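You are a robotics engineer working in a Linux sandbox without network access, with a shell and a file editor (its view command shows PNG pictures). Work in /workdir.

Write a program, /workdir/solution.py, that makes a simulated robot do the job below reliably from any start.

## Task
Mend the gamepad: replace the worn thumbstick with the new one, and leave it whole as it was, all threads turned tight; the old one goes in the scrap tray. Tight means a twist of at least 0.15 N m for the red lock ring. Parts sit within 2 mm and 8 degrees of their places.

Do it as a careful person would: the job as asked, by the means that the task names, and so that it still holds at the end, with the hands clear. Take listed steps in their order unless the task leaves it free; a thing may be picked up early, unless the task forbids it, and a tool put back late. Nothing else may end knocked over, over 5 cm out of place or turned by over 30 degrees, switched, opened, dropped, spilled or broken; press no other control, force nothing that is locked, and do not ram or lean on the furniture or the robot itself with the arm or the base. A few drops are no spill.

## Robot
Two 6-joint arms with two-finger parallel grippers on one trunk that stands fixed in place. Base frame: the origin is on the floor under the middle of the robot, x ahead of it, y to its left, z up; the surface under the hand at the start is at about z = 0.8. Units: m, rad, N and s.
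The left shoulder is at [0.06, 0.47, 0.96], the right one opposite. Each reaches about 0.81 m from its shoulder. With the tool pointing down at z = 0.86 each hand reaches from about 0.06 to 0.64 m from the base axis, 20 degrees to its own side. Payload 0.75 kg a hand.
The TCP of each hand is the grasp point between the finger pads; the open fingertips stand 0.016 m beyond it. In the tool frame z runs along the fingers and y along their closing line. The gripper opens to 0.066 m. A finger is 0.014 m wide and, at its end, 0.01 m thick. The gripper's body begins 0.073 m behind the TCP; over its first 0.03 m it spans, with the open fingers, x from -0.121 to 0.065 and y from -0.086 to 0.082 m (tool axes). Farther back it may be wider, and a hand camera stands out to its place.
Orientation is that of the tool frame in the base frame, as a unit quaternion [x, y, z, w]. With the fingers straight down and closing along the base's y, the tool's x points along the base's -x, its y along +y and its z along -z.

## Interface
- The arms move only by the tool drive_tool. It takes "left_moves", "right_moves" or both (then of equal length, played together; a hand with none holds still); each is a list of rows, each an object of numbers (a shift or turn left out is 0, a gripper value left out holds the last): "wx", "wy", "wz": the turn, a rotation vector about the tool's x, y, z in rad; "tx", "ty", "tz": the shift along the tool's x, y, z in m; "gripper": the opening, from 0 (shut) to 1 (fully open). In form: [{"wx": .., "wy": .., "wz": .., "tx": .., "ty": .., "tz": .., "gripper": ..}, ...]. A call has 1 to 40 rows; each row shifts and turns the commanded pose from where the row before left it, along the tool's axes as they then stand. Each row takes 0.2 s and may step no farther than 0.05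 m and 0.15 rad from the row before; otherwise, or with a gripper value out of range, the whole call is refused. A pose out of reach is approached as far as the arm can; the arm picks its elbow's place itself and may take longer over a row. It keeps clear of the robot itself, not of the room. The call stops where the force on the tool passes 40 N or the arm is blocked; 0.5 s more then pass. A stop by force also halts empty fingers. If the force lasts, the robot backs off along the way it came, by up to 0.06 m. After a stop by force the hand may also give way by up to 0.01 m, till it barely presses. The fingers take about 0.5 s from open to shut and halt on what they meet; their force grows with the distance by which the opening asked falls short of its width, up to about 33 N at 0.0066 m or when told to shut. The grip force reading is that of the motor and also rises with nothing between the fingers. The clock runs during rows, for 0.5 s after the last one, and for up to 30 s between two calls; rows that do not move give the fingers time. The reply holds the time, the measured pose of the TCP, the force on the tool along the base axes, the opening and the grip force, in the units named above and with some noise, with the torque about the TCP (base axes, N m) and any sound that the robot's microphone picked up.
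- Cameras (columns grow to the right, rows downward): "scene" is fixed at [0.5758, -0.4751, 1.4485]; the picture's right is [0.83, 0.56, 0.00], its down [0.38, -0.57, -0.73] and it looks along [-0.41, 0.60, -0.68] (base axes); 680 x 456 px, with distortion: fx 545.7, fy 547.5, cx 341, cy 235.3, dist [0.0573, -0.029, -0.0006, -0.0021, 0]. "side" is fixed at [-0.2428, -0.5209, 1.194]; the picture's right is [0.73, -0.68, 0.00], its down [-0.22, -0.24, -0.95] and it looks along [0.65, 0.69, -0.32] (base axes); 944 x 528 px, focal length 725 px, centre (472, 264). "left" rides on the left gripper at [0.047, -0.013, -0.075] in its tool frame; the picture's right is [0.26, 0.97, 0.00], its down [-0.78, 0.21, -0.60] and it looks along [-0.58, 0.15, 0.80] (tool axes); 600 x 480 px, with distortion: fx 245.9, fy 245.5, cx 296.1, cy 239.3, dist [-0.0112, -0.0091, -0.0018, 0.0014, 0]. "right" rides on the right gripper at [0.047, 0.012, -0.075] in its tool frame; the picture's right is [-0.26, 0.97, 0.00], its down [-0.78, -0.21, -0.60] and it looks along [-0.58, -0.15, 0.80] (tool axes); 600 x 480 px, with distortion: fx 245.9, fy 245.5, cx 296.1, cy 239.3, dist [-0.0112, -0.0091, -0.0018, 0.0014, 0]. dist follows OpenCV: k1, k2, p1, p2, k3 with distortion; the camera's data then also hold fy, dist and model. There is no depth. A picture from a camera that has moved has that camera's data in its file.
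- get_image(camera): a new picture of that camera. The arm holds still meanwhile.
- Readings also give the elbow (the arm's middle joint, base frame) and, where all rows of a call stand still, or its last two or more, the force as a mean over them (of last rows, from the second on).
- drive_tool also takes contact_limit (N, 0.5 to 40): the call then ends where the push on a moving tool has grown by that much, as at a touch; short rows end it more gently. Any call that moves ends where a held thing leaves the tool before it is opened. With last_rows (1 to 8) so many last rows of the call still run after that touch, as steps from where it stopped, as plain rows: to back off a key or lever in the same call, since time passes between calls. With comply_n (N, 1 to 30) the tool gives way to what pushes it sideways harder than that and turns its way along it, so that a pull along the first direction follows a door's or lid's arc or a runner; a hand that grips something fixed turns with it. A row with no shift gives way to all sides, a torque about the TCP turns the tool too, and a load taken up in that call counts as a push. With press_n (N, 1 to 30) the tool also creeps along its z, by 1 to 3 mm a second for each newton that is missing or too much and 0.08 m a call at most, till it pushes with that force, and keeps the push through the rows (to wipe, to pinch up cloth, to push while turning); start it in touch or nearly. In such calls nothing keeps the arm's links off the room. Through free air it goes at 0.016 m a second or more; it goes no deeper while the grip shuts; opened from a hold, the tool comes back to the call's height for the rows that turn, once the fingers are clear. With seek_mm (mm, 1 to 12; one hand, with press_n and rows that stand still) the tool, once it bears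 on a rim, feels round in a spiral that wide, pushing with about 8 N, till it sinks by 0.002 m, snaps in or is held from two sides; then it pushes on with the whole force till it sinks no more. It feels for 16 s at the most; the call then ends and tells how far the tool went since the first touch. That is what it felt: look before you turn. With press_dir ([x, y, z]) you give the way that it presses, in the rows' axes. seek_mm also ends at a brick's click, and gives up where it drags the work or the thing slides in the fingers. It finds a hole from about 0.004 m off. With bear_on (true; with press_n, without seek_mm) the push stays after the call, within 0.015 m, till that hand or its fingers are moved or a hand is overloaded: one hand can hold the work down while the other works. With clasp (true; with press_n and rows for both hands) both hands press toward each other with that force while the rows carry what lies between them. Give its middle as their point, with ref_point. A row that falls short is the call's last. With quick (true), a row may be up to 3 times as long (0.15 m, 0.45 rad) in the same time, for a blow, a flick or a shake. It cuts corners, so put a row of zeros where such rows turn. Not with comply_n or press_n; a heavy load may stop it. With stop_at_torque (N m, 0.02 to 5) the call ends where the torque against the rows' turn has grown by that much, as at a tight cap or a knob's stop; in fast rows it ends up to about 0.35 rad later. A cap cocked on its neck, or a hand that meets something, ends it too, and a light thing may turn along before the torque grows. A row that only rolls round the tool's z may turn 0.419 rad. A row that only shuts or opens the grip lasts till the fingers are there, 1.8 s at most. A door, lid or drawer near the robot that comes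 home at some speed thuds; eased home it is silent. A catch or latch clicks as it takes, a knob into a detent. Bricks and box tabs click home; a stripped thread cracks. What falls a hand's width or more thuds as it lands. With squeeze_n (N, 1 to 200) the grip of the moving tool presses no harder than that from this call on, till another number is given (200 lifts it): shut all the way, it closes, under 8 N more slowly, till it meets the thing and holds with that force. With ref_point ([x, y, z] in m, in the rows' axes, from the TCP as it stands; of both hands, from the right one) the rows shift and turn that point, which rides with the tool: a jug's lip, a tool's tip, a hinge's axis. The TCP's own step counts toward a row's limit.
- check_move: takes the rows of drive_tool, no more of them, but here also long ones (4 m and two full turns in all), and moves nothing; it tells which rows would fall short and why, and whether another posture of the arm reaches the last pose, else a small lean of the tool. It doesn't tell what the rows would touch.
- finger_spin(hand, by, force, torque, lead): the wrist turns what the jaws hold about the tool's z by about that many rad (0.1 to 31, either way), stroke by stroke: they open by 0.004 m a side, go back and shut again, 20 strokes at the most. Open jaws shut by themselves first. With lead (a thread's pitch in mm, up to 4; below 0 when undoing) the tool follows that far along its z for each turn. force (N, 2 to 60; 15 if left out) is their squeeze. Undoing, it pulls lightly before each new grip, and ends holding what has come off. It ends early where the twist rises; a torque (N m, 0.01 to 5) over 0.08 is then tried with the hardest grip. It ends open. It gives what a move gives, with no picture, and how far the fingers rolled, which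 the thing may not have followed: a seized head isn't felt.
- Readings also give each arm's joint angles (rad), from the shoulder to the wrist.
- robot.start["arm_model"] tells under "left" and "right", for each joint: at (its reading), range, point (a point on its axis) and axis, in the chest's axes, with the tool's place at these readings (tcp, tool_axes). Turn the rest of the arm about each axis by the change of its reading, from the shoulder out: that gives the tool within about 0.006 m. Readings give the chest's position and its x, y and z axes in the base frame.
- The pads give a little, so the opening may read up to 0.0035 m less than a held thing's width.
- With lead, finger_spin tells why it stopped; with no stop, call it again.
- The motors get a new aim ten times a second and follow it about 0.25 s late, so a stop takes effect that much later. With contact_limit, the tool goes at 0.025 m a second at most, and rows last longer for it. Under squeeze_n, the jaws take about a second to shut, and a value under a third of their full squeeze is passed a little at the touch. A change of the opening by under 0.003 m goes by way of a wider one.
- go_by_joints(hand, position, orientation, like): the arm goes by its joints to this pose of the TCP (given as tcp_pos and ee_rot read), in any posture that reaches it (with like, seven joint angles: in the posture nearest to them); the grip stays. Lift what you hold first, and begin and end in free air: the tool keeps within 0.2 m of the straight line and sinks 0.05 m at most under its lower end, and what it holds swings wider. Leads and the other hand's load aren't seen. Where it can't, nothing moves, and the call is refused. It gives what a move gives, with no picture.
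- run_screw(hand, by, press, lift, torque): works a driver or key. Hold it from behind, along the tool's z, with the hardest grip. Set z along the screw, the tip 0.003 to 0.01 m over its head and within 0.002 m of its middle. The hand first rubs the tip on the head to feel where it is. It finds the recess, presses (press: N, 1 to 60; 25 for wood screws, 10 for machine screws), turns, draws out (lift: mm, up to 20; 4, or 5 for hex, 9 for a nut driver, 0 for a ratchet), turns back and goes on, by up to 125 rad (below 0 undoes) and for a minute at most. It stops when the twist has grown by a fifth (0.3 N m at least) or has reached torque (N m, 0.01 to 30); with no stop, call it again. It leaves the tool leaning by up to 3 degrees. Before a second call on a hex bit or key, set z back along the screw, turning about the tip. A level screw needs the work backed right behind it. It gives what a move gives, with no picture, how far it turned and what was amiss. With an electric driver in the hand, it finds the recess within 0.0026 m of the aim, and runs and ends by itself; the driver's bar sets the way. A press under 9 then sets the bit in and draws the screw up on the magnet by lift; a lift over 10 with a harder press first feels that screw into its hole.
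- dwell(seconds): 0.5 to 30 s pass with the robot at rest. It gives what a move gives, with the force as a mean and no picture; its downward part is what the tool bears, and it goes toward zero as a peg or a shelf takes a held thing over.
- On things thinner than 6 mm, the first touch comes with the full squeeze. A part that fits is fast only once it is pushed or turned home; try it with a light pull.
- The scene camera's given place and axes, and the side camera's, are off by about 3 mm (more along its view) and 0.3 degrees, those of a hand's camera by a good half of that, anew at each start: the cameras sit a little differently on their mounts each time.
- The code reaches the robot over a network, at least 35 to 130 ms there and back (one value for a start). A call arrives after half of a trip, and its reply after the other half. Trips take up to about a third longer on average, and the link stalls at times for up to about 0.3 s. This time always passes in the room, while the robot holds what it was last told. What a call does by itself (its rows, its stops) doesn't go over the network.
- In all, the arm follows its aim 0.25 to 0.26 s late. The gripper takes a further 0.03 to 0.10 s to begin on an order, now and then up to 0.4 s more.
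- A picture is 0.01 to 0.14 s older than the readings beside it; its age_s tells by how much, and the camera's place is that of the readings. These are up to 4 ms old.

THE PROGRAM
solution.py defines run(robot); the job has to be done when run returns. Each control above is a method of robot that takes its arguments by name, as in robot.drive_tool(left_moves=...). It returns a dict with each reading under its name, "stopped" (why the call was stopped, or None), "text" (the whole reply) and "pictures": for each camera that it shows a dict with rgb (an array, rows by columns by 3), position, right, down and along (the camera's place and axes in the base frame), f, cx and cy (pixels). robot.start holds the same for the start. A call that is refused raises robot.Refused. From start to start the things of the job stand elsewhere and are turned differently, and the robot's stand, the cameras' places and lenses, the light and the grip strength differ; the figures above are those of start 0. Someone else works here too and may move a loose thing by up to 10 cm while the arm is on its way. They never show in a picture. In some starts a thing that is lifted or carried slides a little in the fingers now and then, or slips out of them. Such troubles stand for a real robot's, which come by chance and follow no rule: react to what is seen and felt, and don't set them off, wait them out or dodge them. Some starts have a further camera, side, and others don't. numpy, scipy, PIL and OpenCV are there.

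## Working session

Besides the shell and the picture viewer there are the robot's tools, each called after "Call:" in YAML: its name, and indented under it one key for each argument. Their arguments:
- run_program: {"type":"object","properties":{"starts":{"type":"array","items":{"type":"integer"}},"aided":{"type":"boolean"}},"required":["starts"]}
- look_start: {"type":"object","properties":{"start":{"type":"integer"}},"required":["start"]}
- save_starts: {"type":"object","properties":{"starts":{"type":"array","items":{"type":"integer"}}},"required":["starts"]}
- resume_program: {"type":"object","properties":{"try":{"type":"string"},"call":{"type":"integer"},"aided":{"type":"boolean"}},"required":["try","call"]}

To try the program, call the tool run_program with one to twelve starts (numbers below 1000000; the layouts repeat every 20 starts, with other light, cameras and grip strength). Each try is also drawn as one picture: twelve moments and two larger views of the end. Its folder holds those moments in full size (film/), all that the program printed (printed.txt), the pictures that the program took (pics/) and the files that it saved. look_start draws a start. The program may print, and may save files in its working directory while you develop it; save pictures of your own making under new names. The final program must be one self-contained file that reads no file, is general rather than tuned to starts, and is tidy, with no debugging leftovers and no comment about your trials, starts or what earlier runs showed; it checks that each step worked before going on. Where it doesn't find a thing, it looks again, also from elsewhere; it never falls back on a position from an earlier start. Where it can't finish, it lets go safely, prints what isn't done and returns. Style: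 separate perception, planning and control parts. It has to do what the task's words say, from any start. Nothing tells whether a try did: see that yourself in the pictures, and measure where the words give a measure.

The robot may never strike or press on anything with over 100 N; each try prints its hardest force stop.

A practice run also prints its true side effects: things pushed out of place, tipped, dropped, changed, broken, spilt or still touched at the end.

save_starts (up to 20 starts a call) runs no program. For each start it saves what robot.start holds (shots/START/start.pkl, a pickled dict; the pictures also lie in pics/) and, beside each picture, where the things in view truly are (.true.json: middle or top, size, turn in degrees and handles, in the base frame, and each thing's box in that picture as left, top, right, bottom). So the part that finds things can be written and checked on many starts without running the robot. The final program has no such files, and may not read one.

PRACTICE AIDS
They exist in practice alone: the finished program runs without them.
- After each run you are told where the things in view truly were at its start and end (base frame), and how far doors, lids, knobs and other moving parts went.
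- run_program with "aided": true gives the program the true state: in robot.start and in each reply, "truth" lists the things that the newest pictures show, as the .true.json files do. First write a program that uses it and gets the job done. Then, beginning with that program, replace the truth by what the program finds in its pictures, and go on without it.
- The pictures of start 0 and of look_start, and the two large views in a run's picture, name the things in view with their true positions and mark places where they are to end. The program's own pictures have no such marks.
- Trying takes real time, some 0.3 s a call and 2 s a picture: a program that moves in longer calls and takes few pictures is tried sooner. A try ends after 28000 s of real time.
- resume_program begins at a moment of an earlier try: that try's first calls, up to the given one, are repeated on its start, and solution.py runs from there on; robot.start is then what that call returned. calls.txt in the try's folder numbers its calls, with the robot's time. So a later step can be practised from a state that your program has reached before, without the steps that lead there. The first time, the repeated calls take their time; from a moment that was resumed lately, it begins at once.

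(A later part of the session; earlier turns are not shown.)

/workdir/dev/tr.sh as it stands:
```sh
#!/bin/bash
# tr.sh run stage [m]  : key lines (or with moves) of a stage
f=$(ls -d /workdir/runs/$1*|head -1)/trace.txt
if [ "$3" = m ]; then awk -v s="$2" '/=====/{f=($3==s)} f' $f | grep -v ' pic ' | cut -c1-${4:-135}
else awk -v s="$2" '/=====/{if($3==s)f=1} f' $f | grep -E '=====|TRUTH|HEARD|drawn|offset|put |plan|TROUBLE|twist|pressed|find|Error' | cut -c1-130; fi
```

```bash
cd /workdir; dev/tr.sh 034_start14 screw_ring m 170| awk '$1>=396' ; echo; dev/tr.sh 034_start3 screw_ring m 170 | awk '$1>=392 && ($1<408 || $1>414) && ($1<423||$1>429)'
```

```text
396   fit lock ring 0.80 162 [-0.5 24.5 37.7] h-179.9 s0.8 [-0.   0.   0.   0.1  0.  -0.1]
396   fit gamepad 0.89 567 [-0.3 -1.  -0.3] h0.3 s0.4 [ 0.1 -0.  -0.2  0.  -0.   0. ]
396 TRUTH lock ring [ 0. 25. 43.] 187.00 1
397    l [ 0.2 25.7 54.8] h117 l2 err [ 0.4 -0.   1.4] push-0 F [-0.2  1.2  2.8] op43.9 
398    l [ 0.7 25.5 53.9] h117 l2 err [ 0.9 -0.3  1.6] push-0 F [1.8 0.3 4.9] op43.9 
399    l [ 0.1 26.1 52. ] h117 l2 err [0.3 0.4 0.6] push-0 F [ 0.7 -0.1  4.1] op43.6 
400    l [ 0.1 26.  51.9] h117 l2 err [0.4 0.3 1.7] push-0 F [-2.4  2.3  6.1] op43.6 
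401    l [-0.  25.8 51.8] h117 l2 err [ 0.6 -0.4  2.4] push-1 F [-0.7  1.4  7.8] op43.6 
402    l [ 0.  25.8 51.7] h117 l2 err [ 1.1 -0.9  3.2] push-2 F [ 1.6 -1.3 12.5] op43.6 
403    l [-0.  25.8 51.7] h117 l2 err [ 1.4 -1.4  4. ] push-3 F [-0.9  1.   9.3] op43.6 
404    l [-0.1 25.8 51.8] h117 l2 err [-0.1  0.   0.1] push0 F [ 1.6 -1.6 -0.7] op43.6 
405   fit lock ring 0.85 156 [-0.7 25.2 33.5] h179.6 s0.6 [ 0.5 -1.   0.2  0.5  0.7 -0.5]
405   fit gamepad 0.88 573 [-1.  -1.  -0.2] h-0.6 s0.3 [-0.7  0.1  0.1  0.1 -0.  -0.9]
405 put lock ring height 2.39 [ 0.1 -0.1 -2.4]
405 TRUTH lock ring [ 0. 26. 38.] 190.00 0
406    l [-0.  26.4 50.5] h-135 l1 err [1.5 1.  1.6] push-3 F [-0.3 -0.4  6. ] op43.5 
406 TRUTH lock ring [ 0. 26. 38.] -61.00 1
407    l [-1.  27.2 48.8] h-135 l1 err [ 0.5  1.8 -0.2] push0 F [0.2 0.2 2.1] op51.6 
408    l [-1.  28.  62.9] h-135 l1 err [-0.1  0.9 -0.9]  F [ 3.2 -3.1 -0.9] op51.6 
409    l [-0.5 28.4 63.1] h123 l1 err [ 0.6 -0.6  0.3]  F [ 0.7 -0.3 -1.5] op51.6 
410    l [-1.7 25.7 67.1] h122 l0 err [-1.2  0.5  0.5]  F [-4.1  2.8 -2.3] op51.6 
411   fit gamepad 0.90 586 [-1.4 -0.8 -0.2] h-1.5 s0.4 [-0.4  0.2  0.  -0.1 -0.  -0.9]
411   fit lock ring 0.92 148 [-0.7 25.5 32.2] h-64.4 s0.8 [-0.1 -0.3 -0.3  1.3  0.6  8.3]
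411 offset 0.35 1.13 0.02
411 TRUTH lock ring [ 0. 26. 37.] -60.00 0
412    l [-1.3 25.5 63.7] h123 l1 err [-0.9  0.1  0.5]  F [-2.   0.8 -1.2] op51.6 
413    l [-0.6 24.8 63.9] h123 l0 err [-0.2 -0.5  0.2]  F [-0.6  0.4 -1.5] op51.6 
414    l [-0.2 25.2 61.7] h123 l0 err [ 0.2 -0.1  0.3] push-0 F [-2.7  1.9  1.8] op51.6 
415    l [ 1.  24.5 59.5] h123 l0 err [ 1.3 -0.9  0.2] push-0 F [-0.6  1.3  2.3] op51.6 
416    l [-0.5 25.8 56. ] h123 l1 err [-0.2  0.5 -1. ] push-0 F [-1.7  1.   1. ] op51.6 
417    l [-0.6 26.1 52.2] h123 l1 err [-0.3  0.9 -1.4] push-0 F [-3.9  4.   1.4] op51.6 
418    l [-0.2 25.8 50.4] h123 l1 err [ 0.   0.6 -0.9] push-0 F [-4.1  4.4  2. ] op51.6 
419    l [-0.2 25.8 50.5] h123 l1 err [0.  0.  0.1] push0 F [-3.8  3.  -0.4] op51.6 
420    l [ 0.1 26.  50.6] h123 l1 err [0.3 0.2 0.2] push0 F [-3.6  1.9 -0.7] op43.9 
420 TRUTH lock ring [ 0. 26. 37.] -60.00 0
421    l [ 0.8 25.2 50.7] h20 l1 err [ 1.7 -1.3  2.5] push-3 F [ 0.7 -0.4  0.1] op44.0 stopped in row 15 (left hand): the torque grew by the amount asked; the commanded p
422    l [ 0.8 25.2 50.8] h20 l1 err [-0.   0.   0.2] push0 F [-0.5  1.4 -2.4] op44.0 
422 twist 0.41
423    l [ 0.2 25.  51.2] h20 l1 err [-0.6 -0.1  0.3]  F [ 2.   0.5 -1.1] op44.0 
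424    l [-0.4 25.4 51.4] h20 l2 err [-1.2  0.2  0.5] push0 F [-1.7  2.5 -2.2] op52.1 
425    l [-0.2 22.9 67.8] h21 l1 err [ 0.2 -2.5  1.5]  F [ 2.8 -2.  -0.4] op52.1 
426   fit gamepad 0.95 560 [ 0.1 -0.6 -0.2] h-0.7 s0.1 [ 1.5  0.2  0.   0.1 -0.3  0.8]
426   fit lock ring 0.94 144 [ 0.6 25.5 31.8] h-170.7 s1.1 [-0.2 -0.1 -1.   0.7  1.2 -4.1]
426 offset 0.29 0.62 0.02
426 TRUTH lock ring [ 1. 25. 37.] 196.00 0
427    l [-0.4 21.5 73.8] h22 l1 err [ 0.2 -1.3  0.3]  F [ 4.6 -3.6 -2.1] op52.1 

392   fit lock ring 0.75 150 [-1.7 24.8 38.7] h-179.6 s0.1 [ 0.2 -0.1 -0.3 -0.   0.3 -0. ]
392   fit gamepad 0.87 572 [-1.2 -0.7 -0.1] h0.4 s0.1 [-0.  -0.2 -0.   0.   0.2 -0. ]
392 TRUTH lock ring [-1. 25. 43.] 178.00 1
393    l [-1.4 26.3 52.3] h126 l2 err [-0.8  1.3 -1.8] push-0 F [-5.5  3.4  1.1] op43.8 
394    l [-1.1 26.2 51.1] h126 l2 err [-0.5  1.2  1. ] push-0 F [-7.4  6.6  7.2] op43.8 
395    l [-0.8 26.1 51.2] h126 l2 err [-0.3  1.1  1. ] push-0 F [-7.2  6.9  6.6] op43.8 
396    l [-0.4 26.1 51.4] h126 l2 err [0.6 0.9 2.2] push-1 F [-2.4  4.5 10.1] op43.8 
397    l [-0.4 26.1 51.3] h126 l2 err [1.2 0.7 3.1] push-2 F [ 1.6  0.6 15.2] op43.8 
398    l [-0.4 26.1 51.3] h126 l1 err [1.7 0.4 4.1] push-3 F [-4.5  4.6 13. ] op43.8 
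399    l [-0.5 26.2 51.4] h126 l2 err [-0.   0.1  0.1] push0 F [-0.4 -0.1  0.2] op43.8 
400   fit lock ring 0.77 153 [-0.8 25.2 33.7] h-178.8 s0.8 [-0.1  0.1  0.   0.5  0.7  0.8]
400   fit gamepad 0.87 594 [-0.4 -0.9 -0.2] h0.5 s0.2 [ 0.7 -0.1 -0.1 -0.   0.   0.1]
400 put lock ring height 2.49 [ 0.2 -0.1 -2.5]
400 TRUTH lock ring [ 0. 26. 38.] 178.00 0
401    l [ 0.5 25.9 49.7] h-136 l2 err [2.  0.8 1.2] push-3 F [ 3.  -1.1  6.9] op43.8 
401 TRUTH lock ring [ 1. 26. 37.] -83.00 0
402    l [-0.9 25.4 47.7] h-137 l2 err [ 0.6  0.2 -0.9] push0 F [2.1 0.5 4.4] op52.0 
403    l [-0.3 24.9 63.7] h-137 l2 err [ 0.5 -0.5  1. ]  F [ 4.8 -3.   0. ] op51.7 
404    l [-0.7 24.8 64.1] h127 l2 err [-0.2 -0.7  0.5]  F [-2.4  2.1 -1.2] op51.7 
405    l [ 0.6 24.3 66.4] h126 l0 err [ 1.1 -0.9  0.5]  F [ 1.1 -2.  -1.1] op51.7 
406    l [-0.6 25.1 66.1] h126 l0 err [-0.1  0.  -0.3]  F [ 1.6 -0.7 -0.2] op51.7 
407   fit gamepad 0.88 607 [-1.2 -0.5  0. ] h-2.1 s0.1 [-0.8  0.4  0.2  0.1 -0.1 -2.6]
407   fit lock ring 0.88 143 [-0.4 25.6 32.4] h-87.6 s1.2 [ 0.3 -0.6  0.3  2.3 -3.1 -4.3]
407 offset 0.37 0.97 0.02
407 TRUTH lock ring [ 0. 26. 37.] -83.00 0
415    l [-0.1 25.  51.9] h125 l1 err [-0.2 -0.2  0.4]  F [-1.3 -0.5 -1.2] op51.7 
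416    l [ 0.4 26.  51.8] h126 l1 err [0.3 0.7 0.3] push0 F [ 2.  -0.9 -0.3] op44.0 
416 TRUTH lock ring [ 1. 26. 37.] -83.00 0
417    l [ 1.  26.1 49.9] h-137 l2 err [2.  0.1 1.1] push-3 F [1.9 0.7 7.4] op44.0 
417 TRUTH lock ring [ 1. 26. 36.] 15.00 0
418    l [-0.2 26.4 47.7] h-137 l2 err [ 0.8  0.4 -1.1] push0 F [ 0.8 -1.6  6.3] op52.1 
419    l [ 0.7 25.7 62.7] h-137 l2 err [ 0.8 -0.8  0. ]  F [ 2.6 -1.1  0.6] op51.9 
420    l [ 0.7 25.5 63.2] h127 l2 err [ 0.2 -0.8  0.5]  F [ 2.  -0.9  0. ] op51.9 
421    l [ 0.5 25.5 66.1] h126 l1 err [0.2 0.2 0.6]  F [ 2.2 -1.6  1.5] op51.9 
422   fit gamepad 0.89 605 [-1.3 -0.1 -0.2] h-1.3 s0.1 [-0.1  0.4 -0.3  0.   0.   0.8]
422   fit lock ring 0.89 143 [-0.9 26.1 31. ] h14.3 s1.1 [-1.3 -0.5  0.8 -3.5 -0.8  3.8]
422 offset 0.41 -0.18 0.02
422 TRUTH lock ring [ 0. 26. 36.] 16.00 0
430    l [-0.1 26.2 50.7] h126 l1 err [0.4 0.7 0.2] push0 F [-2.6  1.8  0.2] op44.0 
430 TRUTH lock ring [ 0. 27. 36.] 16.00 0
431    l [-0.5 25.7 50.8] h21 l1 err [ 1.  -0.6  3.1] push-3 F [-2.   2.5  1.1] op43.9 stopped in row 15 (left hand): the torque grew by the amount asked; the commanded p
432    l [-0.3 25.6 50.4] h20 l1 err [ 0.2 -0.1 -0.5] push0 F [ 5.3 -4.8  0.4] op43.9 
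432 twist 0.24
433    l [-0.  25.9 50. ] h18 l1 err [ 0.2  0.4 -0.3] push0 F [ 6.1 -3.7 -0.6] op43.9 
433 twist 0.19
434    l [-0.  26.1 50. ] h16 l1 err [0.  0.2 0. ] push0 F [ 6.5 -4.4  2. ] op43.9 
434 twist 0.21
435    l [ 0.  26.3 50.2] h14 l2 err [0.  0.2 0.2] push0 F [ 2.8 -1.9  1. ] op43.9 
435 twist 0.22
436    l [ 0.  26.3 50.3] h12 l2 err [-0.   0.1  0.1] push0 F [ 6.5 -4.2  2. ] op43.9 
436 twist 0.24
437    l [ 0.4 26.9 50.6] h10 l2 err [0.4 0.6 0.3] push0 F [ 3.9 -3.3  2.2] op43.9 
437 twist 0.15
438    l [ 0.2 27.  50.8] h8 l2 err [-0.2  0.1  0.2] push0 F [ 6.8 -4.9  1.5] op43.9 
438 twist 0.22
439    l [ 0.4 27.2 51. ] h6 l2 err [0.2 0.3 0.2] push0 F [ 4.3 -2.6 -0.7] op43.9 
439 twist 0.22
440    l [ 0.4 27.3 51.1] h4 l2 err [-0.1  0.2  0.1] push0 F [ 3.4 -3.1  1. ] op43.9 
440 twist 0.23
441    l [ 0.3 27.5 51.3] h2 l3 err [-0.1  0.1  0.2] push0 F [ 4.9 -4.9  2.1] op43.9 
441 twist 0.22
442    l [ 0.4 27.6 51.3] h-0 l3 err [0.1 0.2 0.1] push0 F [ 4.2 -4.2  0.8] op43.9 
442 twist 0.24
443    l [ 0.5 27.6 51.6] h-2 l3 err [ 0.  -0.   0.2] push0 F [ 3.  -2.8  2.3] op43.9 
443 twist 0.31
444    l [ 0.2 27.5 51.7] h-1 l3 err [-0.3 -0.   0.1]  F [ 6.8 -5.1  1.9] op43.9 
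445    l [ 0.2 27.5 51.8] h-1 l3 err [-0.3 -0.   0.2] push0 F [ 2.  -2.  -2.5] op51.5 
446    l [ 1.1 26.8 69.6] h0 l4 err [ 0.9 -0.8  2.9]  F [ 4.8 -4.1 -0.3] op51.5 
447   fit gamepad 0.95 482 [-0.3  0.5 -0. ] h-1.9 s0.4 [ 1.   0.6  0.2 -0.1 -0.5 -0.6]
447   fit lock ring 0.93 138 [ 0.8 26.6 30.3] h-119.1 s1.9 [ 0.6  0.  -1.9 -1.1  3.3 -5.4]
447 offset 0.51 -1.02 0.04
447 TRUTH lock ring [ 1. 26. 36.] 250.00 0
448    l [ 0.3 26.  69.2] h1 l4 err [-0.8 -1.1 -0.5]  F [ 3.5 -2.8 -1. ] op51.5 
```

```bash
cd /workdir; ls runs/034_start3/pics | head -200 | tr '\n' ' ' | cut -c1-900; grep -E "pic " runs/034_start3/trace.txt | tr '\n' ' ' | cut -c1-1200
```

```text
000_left.json 000_left.png 000_right.json 000_right.png 000_scene.json 000_scene.png 000_side.json 000_side.png 004_right.json 004_right.png 007_right.json 007_right.png 009_right.json 009_right.png 012_right.json 012_right.png 016_left.json 016_left.png 019_left.json 019_left.png 022_left.json 022_left.png 024_left.json 024_left.png 029_right.json 029_right.png 048_left.json 048_left.png 051_left.json 051_left.png 065_left.json 065_left.png 068_left.json 068_left.png 083_left.json 083_left.png 090_left.json 090_left.png 092_left.json 092_left.png 095_left.json 095_left.png 103_left.json 103_left.png 107_left.json 107_left.png 112_left.json 112_left.png 114_left.json 114_left.png 133_left.json 133_left.png 145_left.json 145_left.png 163_left.json 163_left.png 176_left.json 176_left.png 185_left.json 185_left.png 187_left.json 187_left.png 190_left.json 190_left.png 192_left.json 192_left
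3  pic right 5  pic right 7  pic right 9  pic right 12  pic left 14  pic left 16  pic left 18  pic left 21  pic right 37  pic left 40  pic left 52  pic left 54  pic left 68  pic left 73  pic left 75  pic left 77  pic left 85  pic left 88  pic left 92  pic left 94  pic left 110  pic left 121  pic left 137  pic left 148  pic left 157  pic left 159  pic left 161  pic left 163  pic left 165  pic left 167  pic left 178  pic left 181  pic left 186  pic right 201  pic left 205  pic left 215  pic left 217  pic left 221  pic left 226  pic left 229  pic left 237  pic left 243  pic left 250  pic left 257  pic left 261  pic left 265  pic left 268  pic left 281  pic left 283  pic left 289  pic left 295  pic left 303  pic left 311  pic left 320  pic left 323  pic left 327  pic left 342  pic left 345  pic left 347  pic left 364  pic left 366  pic left 369  pic left 372  pic left 377  pic left 385  pic left 392  pic left 400  pic left 407  pic left 422  pic left 447  pic left 451  pic left 454  pic left 467  pic left 469  pic left 477  pic left 480  pic left 482  pic left 486  pic left 498  pic left 500  pic left 502  pic left 504  pic left 509  pic left 512  pic left 516  pic left 531  pic left 
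```

```bash
cd /workdir; wc -l src/*.py; cat src/a_geometry.py src/b_shapes.py
```

```text
   97 src/a_geometry.py
  194 src/b_shapes.py
  293 src/c_perception.py
  236 src/d_planning.py
  306 src/e_control.py
  161 src/f_bench.py
  301 src/g_skills.py
  134 src/h_job.py
 1722 total
"""Replaces the worn thumbstick of a gamepad.

The file has five parts: geometry, the shapes of the things, perception, planning and
control, followed by the job itself. Lengths are in mm and angles in rad. The world frame
lies on the table under the middle of the gamepad's cover, with y toward the thumbstick.
"""
from collections import namedtuple
from itertools import product

import cv2
import numpy as np
from numpy.linalg import inv, norm
from scipy import ndimage
from scipy.optimize import least_squares
from scipy.spatial import ConvexHull, cKDTree
from scipy.spatial.transform import Rotation


class Trouble(Exception):
    """A step did not go as planned; the text says what was seen or felt."""


# ======================================================================================
# Geometry
# ======================================================================================

X, Y, Z = 0, 1, 2
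UP = np.array([0.0, 0.0, 1.0])
DEG = np.pi / 180


def frame(position=(0, 0, 0), rotation=np.eye(3)):
    """A pose as a 4 x 4 matrix; stacks of positions or rotations give stacks of poses."""
    position, rotation = np.asarray(position, float), np.asarray(rotation, float)
    pose = np.zeros(np.broadcast_shapes(position.shape[:-1], rotation.shape[:-2]) + (4, 4))
    pose[..., :3, :3], pose[..., :3, 3], pose[..., 3, 3] = rotation, position, 1
    return pose


def turn(axis, angle):
    """A turn about one coordinate axis."""
    pose = frame(np.zeros(np.shape(angle) + (3,)))
    i, j = (axis + 1) % 3, (axis + 2) % 3
    pose[..., i, i] = pose[..., j, j] = np.cos(angle)
    pose[..., j, i], pose[..., i, j] = np.sin(angle), -np.sin(angle)
    return pose


def twist(step):
    """The pose given by a shift and a rotation vector."""
    return frame(step[:3], Rotation.from_rotvec(step[3:6]).as_matrix())


def untwist(pose):
    return np.r_[pose[:3, 3], Rotation.from_matrix(pose[:3, :3]).as_rotvec()]


def from_axes(position_m, axes):
    """A pose from a position in metres and three rounded axes."""
    return frame(1e3 * np.array(position_m), Rotation.from_matrix(np.transpose(axes)).as_matrix())


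def place(pose, points):
    """Points of a pose's own frame, given in the frame that the pose stands in."""
    points = np.asarray(points, float)
    origin = pose[..., :3, 3] if points.ndim == 1 or pose.ndim == 2 else pose[..., None, :3, 3]
    return points @ np.swapaxes(pose[..., :3, :3], -1, -2) + origin


def raised(pose, height):
    return frame(height * UP) @ pose


def backed(pose, distance):
    """A tool pose drawn back along its fingers."""
    return pose @ frame(-distance * UP)


def heading(pose):
    return np.arctan2(pose[..., 1, 0], pose[..., 0, 0])


def slant(pose):
    """The angle between a pose's z and straight up."""
    return np.arccos(np.clip(pose[..., 2, 2], -1, 1))


def wrapped(angle, period=2 * np.pi):
    return (angle + period / 2) % period - period / 2


def lattice(*axes):
    return np.stack(np.meshgrid(*axes, indexing="ij"), -1)


def circle(count):
    return np.arange(count) * 2 * np.pi / count
# ======================================================================================
# Shapes of the things
# ======================================================================================

WOOD, WHITE, DARK, BLACK = (175, 150, 115), (205, 205, 200), (52, 52, 55), (30, 28, 28)
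RED, ORANGE, PINK = (190, 35, 30), (215, 90, 45), (220, 145, 150)
GREEN, BLUE, GREY, METAL = (25, 110, 60), (30, 90, 175), (135, 130, 120), (165, 155, 135)
UNKNOWN = (np.nan,) * 3

PAD_TOP = 31.1            # the shell, on which the cover sits
WELL = (0.0, 26.0)        # the axis of the thumbstick's well
WELL_RIM = 35.85
HANDLES = [(-27, 61, PAD_TOP), (-27, -61, PAD_TOP)]       # bare shell beside the cover
WAIST = [(-18, 1, PAD_TOP)]                               # bare shell under the cover
STICK_SEAT, RING_SEAT = 16.0, 31.4
STICK_HEIGHT, RING_HEIGHT, COVER_HEIGHT = 40.0, 8.2, 10.9
RING_RADIUS, COVER_RADIUS, CAP_RADIUS = 22.3, 25.84, 9.42
THREAD_PITCH = 1.5
SHEET = 2.0               # the top plates of the ring and the cover
BLOCK_HEIGHT, TRAY_HEIGHT, TRAY_FLOOR = 12.0, 22.0, 4.0


def tone(rgb):
    """Brightness and two colour differences that change little with the shading."""
    rgb = np.asarray(rgb, np.float32)
    mean = rgb.mean(-1)
    gain = 170 / (mean + 40)
    return np.stack([1.7 * mean, gain * (rgb[..., 0] - rgb[..., 1]), gain * (rgb[..., 1] - rgb[..., 2])], -1)


def loft(centres, profile, count=32):
    """Circles of (radius, height) about (x, y) centres; a third number widens a centre's circles."""
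    angles = circle(count) + np.pi / count
    rays = np.c_[np.cos(angles), np.sin(angles)] / np.cos(np.pi / count) ** (2 / 3)
    return np.vstack([np.c_[centre[:2] + rays * (radius + sum(centre[2:])), np.full(count, height)]
                      for radius, height in profile for centre in centres])


def box(xs, ys, zs):
    return lattice(xs, ys, zs).reshape(-1, 3).astype(float)


class Solid:
    """A convex piece of a thing. Its weight is how far its outline is trusted in a picture."""

    def __init__(self, points, colour, weight=1.0, holes=()):
        self.points, self.rgb, self.colour, self.weight, self.holes = points, colour, tone(colour), weight, holes
        self.faces = np.unique(ConvexHull(points).equations.round(5), axis=0)
        self.sheet = points[:, 2].max() - np.array([0, SHEET])
        self.loops = [(points, 1)] + [(loft([(x, y)], [(radius, z)], 48), -1)
                                      for x, y, radius in holes for z in self.sheet]

    def shifted(self, offset):
        holes = [(x + offset[0], y + offset[1], radius) for x, y, radius in self.holes]
        return Solid(self.points + offset, self.rgb, self.weight, holes)

    def depth(self, eye, rays):
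        """How far along each ray the solid is met; infinite for a miss."""
        gap, speed = -(self.faces[:, :3] @ eye + self.faces[:, 3]), rays @ self.faces[:, :3].T
        with np.errstate(divide="ignore", invalid="ignore"):
            enter = np.where(speed < 0, gap / speed, 0).max(1)
            met = enter < np.where(speed > 0, gap / speed, np.inf).min(1)
            for x, y, radius in self.holes:
                off = [norm(eye[:2] + rays[:, :2] * (z - eye[2]) / rays[:, 2:] - (x, y), axis=1) for z in self.sheet]
                met &= np.maximum(*off) > radius
        return np.where(met, enter, np.inf)


def shell_solids():
    """The gamepad's white body with its keys and its trackball."""
    def half(centres, radius):
        edge = [(radius - 5.71 * (1 - np.cos(a)), PAD_TOP - 5.71 * (1 - np.sin(a))) for a in np.linspace(0, np.pi / 2, 5)]
        return [Solid(loft(centres, [(radius, 18.82)] + edge, 36), WHITE, 0.5),
                Solid(loft(centres, [(radius - 4, 5), (radius - 0.2, 10), (radius - 0.2, 18.82)], 24), DARK, 0)]

    solids = half(list(product((1.46, 22.36), (-48.05, 48.05))), 32.44)
    for side in (1, -1):
        solids += half([(-29.84, 62.9 * side), (0, 53.66 * side, 7.7)], 19.81)
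        solids.append(Solid(box((38.73, 43.15), (8.74 * side, 17.2 * side), (PAD_TOP, 31.76)), DARK))
    for a, b in ((11.22, 3.53), (3.53, 11.22)):
        solids.append(Solid(box((30.95 - a, 30.95 + a), (56.93 - b, 56.93 + b), (PAD_TOP, 33.15)), DARK))
    for angle, colour in zip(-circle(4), ((95, 45, 140), (190, 115, 70), (115, 125, 135), (190, 175, 130))):
        centre = (30.94 + 9.97 * np.cos(angle), -56.86 + 9.97 * np.sin(angle))
        solids.append(Solid(loft([centre], [(4.59, PAD_TOP), (4.59, 33.15), (4.0, 33.75)], 16), colour))
    ball = [(13.94 * np.cos(a), 33 + 13.94 * np.sin(a)) for a in np.linspace(0.1, 1.5, 8)]
    return solids + [Solid(loft([(0, -26)], ball, 24), WHITE, 0.3)]


def inner_solids():
    """What the cover hides: the threaded wall of the well, its floor and the trackball's retainer."""
    return [Solid(loft([WELL], [(18.0, PAD_TOP), (18.0, WELL_RIM)], 40), (70, 68, 70), 2),
            Solid(loft([WELL], [(15.6, WELL_RIM), (15.6, WELL_RIM + 0.02)], 40), (15, 80, 45)),
            Solid(loft([(0, -26)], [(22.9, PAD_TOP), (22.9, 32.7)], 40), DARK)]


def fixture_solids():
    """The plate and the pegs between which the gamepad lies loose."""
    pegs = [(-25.9, 89.1), (-25.9, -89.1), (22, 87.1), (22, -87.1), (-37.4, 0), (61.3, 16), (61.3, -16)]
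    return [Solid(box((-59.75, 67.8), (-95.7, 95.7), (0, 4)), (70, 75, 85))] + \
        [Solid(loft([peg], [(5.9, 5), (5.9, 18)], 16), BLACK, 0.3) for peg in pegs]


def cover_solids():
    body = loft([(0, 25.91), (0, -25.91)], [(COVER_RADIUS, 0), (COVER_RADIUS, COVER_HEIGHT)], 48)
    return [Solid(body, DARK, holes=[(0, 26, 12.8), (0, -26, 12.8)])]


def ring_solids():
    return [Solid(loft([(0, 0)], [(RING_RADIUS, 0), (RING_RADIUS, RING_HEIGHT)], 48), RED, holes=[(0, 0, 10.5)])]


def stick_solids(cap_colour):
    """From the foot up: plug (long along y), board, body, dome, stem and cap."""
    return [Solid(box((-1.89, 1.89), (-5.64, 5.64), (0, 7.5)), BLACK),
            Solid(box((-10.35, 10.35), (-10.35, 10.35), (7.5, 9.6)), GREEN),
            Solid(box((-10, 10), (-10, 10), (9.6, 21.4)), METAL, 0.5),
            Solid(loft([(0, 0)], [(9.76, 21.4), (9.76, 23.5), (3.6, 28.6)], 24), BLACK, 0.7),
            Solid(loft([(0, 0)], [(3.8, 28.6), (3.8, 33.3)], 12), BLACK, 0.5),
            Solid(loft([(0, 0)], [(CAP_RADIUS, 33.3), (CAP_RADIUS, 39.4), (8.7, STICK_HEIGHT)]), cap_colour)]


def tray_solids():
    return [Solid(loft(list(product((-28, 28), (-30.5, 30.5))), [(9, 0), (9, TRAY_HEIGHT)], 16), ORANGE)]


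def block_solids():
    return [Solid(box((-25, 25), (-25, 25), (0, BLOCK_HEIGHT)), PINK)]


def card_solids():
    """The repair card: a board that leans back over its foot, and the props behind it."""
    board = np.vstack([box((-49, -47), (-90, 90), (0,)), box((8, 10), (-90, 90), (101,))])
    props = np.vstack([box((-45, 49), (-65, 65), (0,)), box((0,), (-65, 65), (80,))])
    return [Solid(board, WHITE), Solid(box((-49, 49), (-90, 90), (0, 1.5)), WHITE), Solid(props, WHITE, 0)]


def finger_solids(side):
    """One finger in the tool frame with its pad at y = 0: the blade, and the root behind it."""
    blade = np.array([[8.44, 0.09, 16.21], [-1.29, -0.06, 15.81], [8.44, 1.75, 16.21], [-1.29, 1.6, 15.81],
                      [-23.02, 5.87, -45], [18.5, 1.7, -28], [17.27, 21.1, -28], [-13, 22, -28], [-23.02, 22, -45]])
    root = np.vstack([loft([(24, -45)], [(9, 0), (9, 23)], 12)[:, [0, 2, 1]], box((-27, 26), (-1, 25), (-75, -52)),
                      [[19.5, -0.5, -25], [18.3, 24, -25], [-17, -0.5, -28]]])
    return [Solid(blade * (1, side, 1), (25, 20, 15)), Solid(root * (1, side, 1), UNKNOWN, 0)]


def shut_hand_solids():
    """A roomy outline of the shut fingers, for masking them in the other hand's pictures."""
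    return [Solid(np.vstack([box((-4, 11), (-5, 5), (18,)), box((-29, 30), (-27, 27), (-30, -75))]), UNKNOWN, 0)]


# A thing is spotted by a patch of a colour and a radius about its point mark, which may lie at any of
# the levels. Stances are the ways in which it may be turned; span is how far off a spot may be.
Cue = namedtuple("Cue", "mark colour radius levels stances span")


class Thing:
    """A thing's shape, how to look for it, where it was last seen and where it sits in the gamepad."""

    def __init__(self, name, solids, cue, seat=None):
        self.name, self.solids, self.cue = name, solids, cue
        self.points = np.vstack([solid.points for solid in solids])
        self.middle = (self.points.min(0) + self.points.max(0)) / 2
        self.seat = None if seat is None else frame(seat)
        self.pose, self.lost = np.eye(4), True

    @property
    def body(self):
        return self.solids, self.pose

    def seated_solids(self):
        return [solid.shifted(self.seat[:3, 3]) for solid in self.solids]


def make_stick(name, cap_colour, mark, colour):
    tipped = [turn(Z, way) @ turn(Y, tilt * DEG) for tilt in (25, 50, 70, 90) for way in circle(18)]
    cue = Cue(mark * UP, colour, 10, np.arange(9.0, 64, 6), [*turn(Z, circle(24)[:6]), *tipped], (8, 8, 8))
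    return Thing(name, stick_solids(cap_colour), cue, (*WELL, STICK_SEAT))


def make_parts():
    """The cover, the lock ring, the worn stick and the new one."""
    cover = Cue(COVER_HEIGHT * UP, DARK, 26, [11, 15, 42], turn(Z, circle(24)[:12]), (32, 32, 0))
    ring = Cue(RING_HEIGHT * UP, RED, 22, [8, 12, 20, 40], [np.eye(4)], (12, 12, 4))
    return (Thing("cover", cover_solids(), cover, PAD_TOP * UP), Thing("lock ring", ring_solids(), ring, (*WELL, RING_SEAT)),
            make_stick("worn thumbstick", GREY, 24, BLACK), make_stick("new thumbstick", BLUE, 37, BLUE))


def make_furniture(cover):
    """The closed gamepad on its plate, the scrap tray, the spare part's block and the repair card."""
    whole = shell_solids() + cover.seated_solids() + fixture_solids()[:1]
    return (Thing("gamepad", whole, Cue(0 * UP, WHITE, 60, [0], turn(Z, circle(18)), (200, 330, 0))),
            Thing("scrap tray", tray_solids(), Cue(12 * UP, ORANGE, 38, [12], turn(Z, circle(24)[:12]), (16, 16, 0))),
            Thing("block", block_solids(), Cue(12 * UP, PINK, 25, [12], turn(Z, circle(24)[:6]), (16, 16, 0))),
            Thing("repair card", card_solids(), Cue(np.array([-15, 0, 50]), WHITE, 50, [50], turn(Z, circle(24)), (56, 56, 0))))
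```

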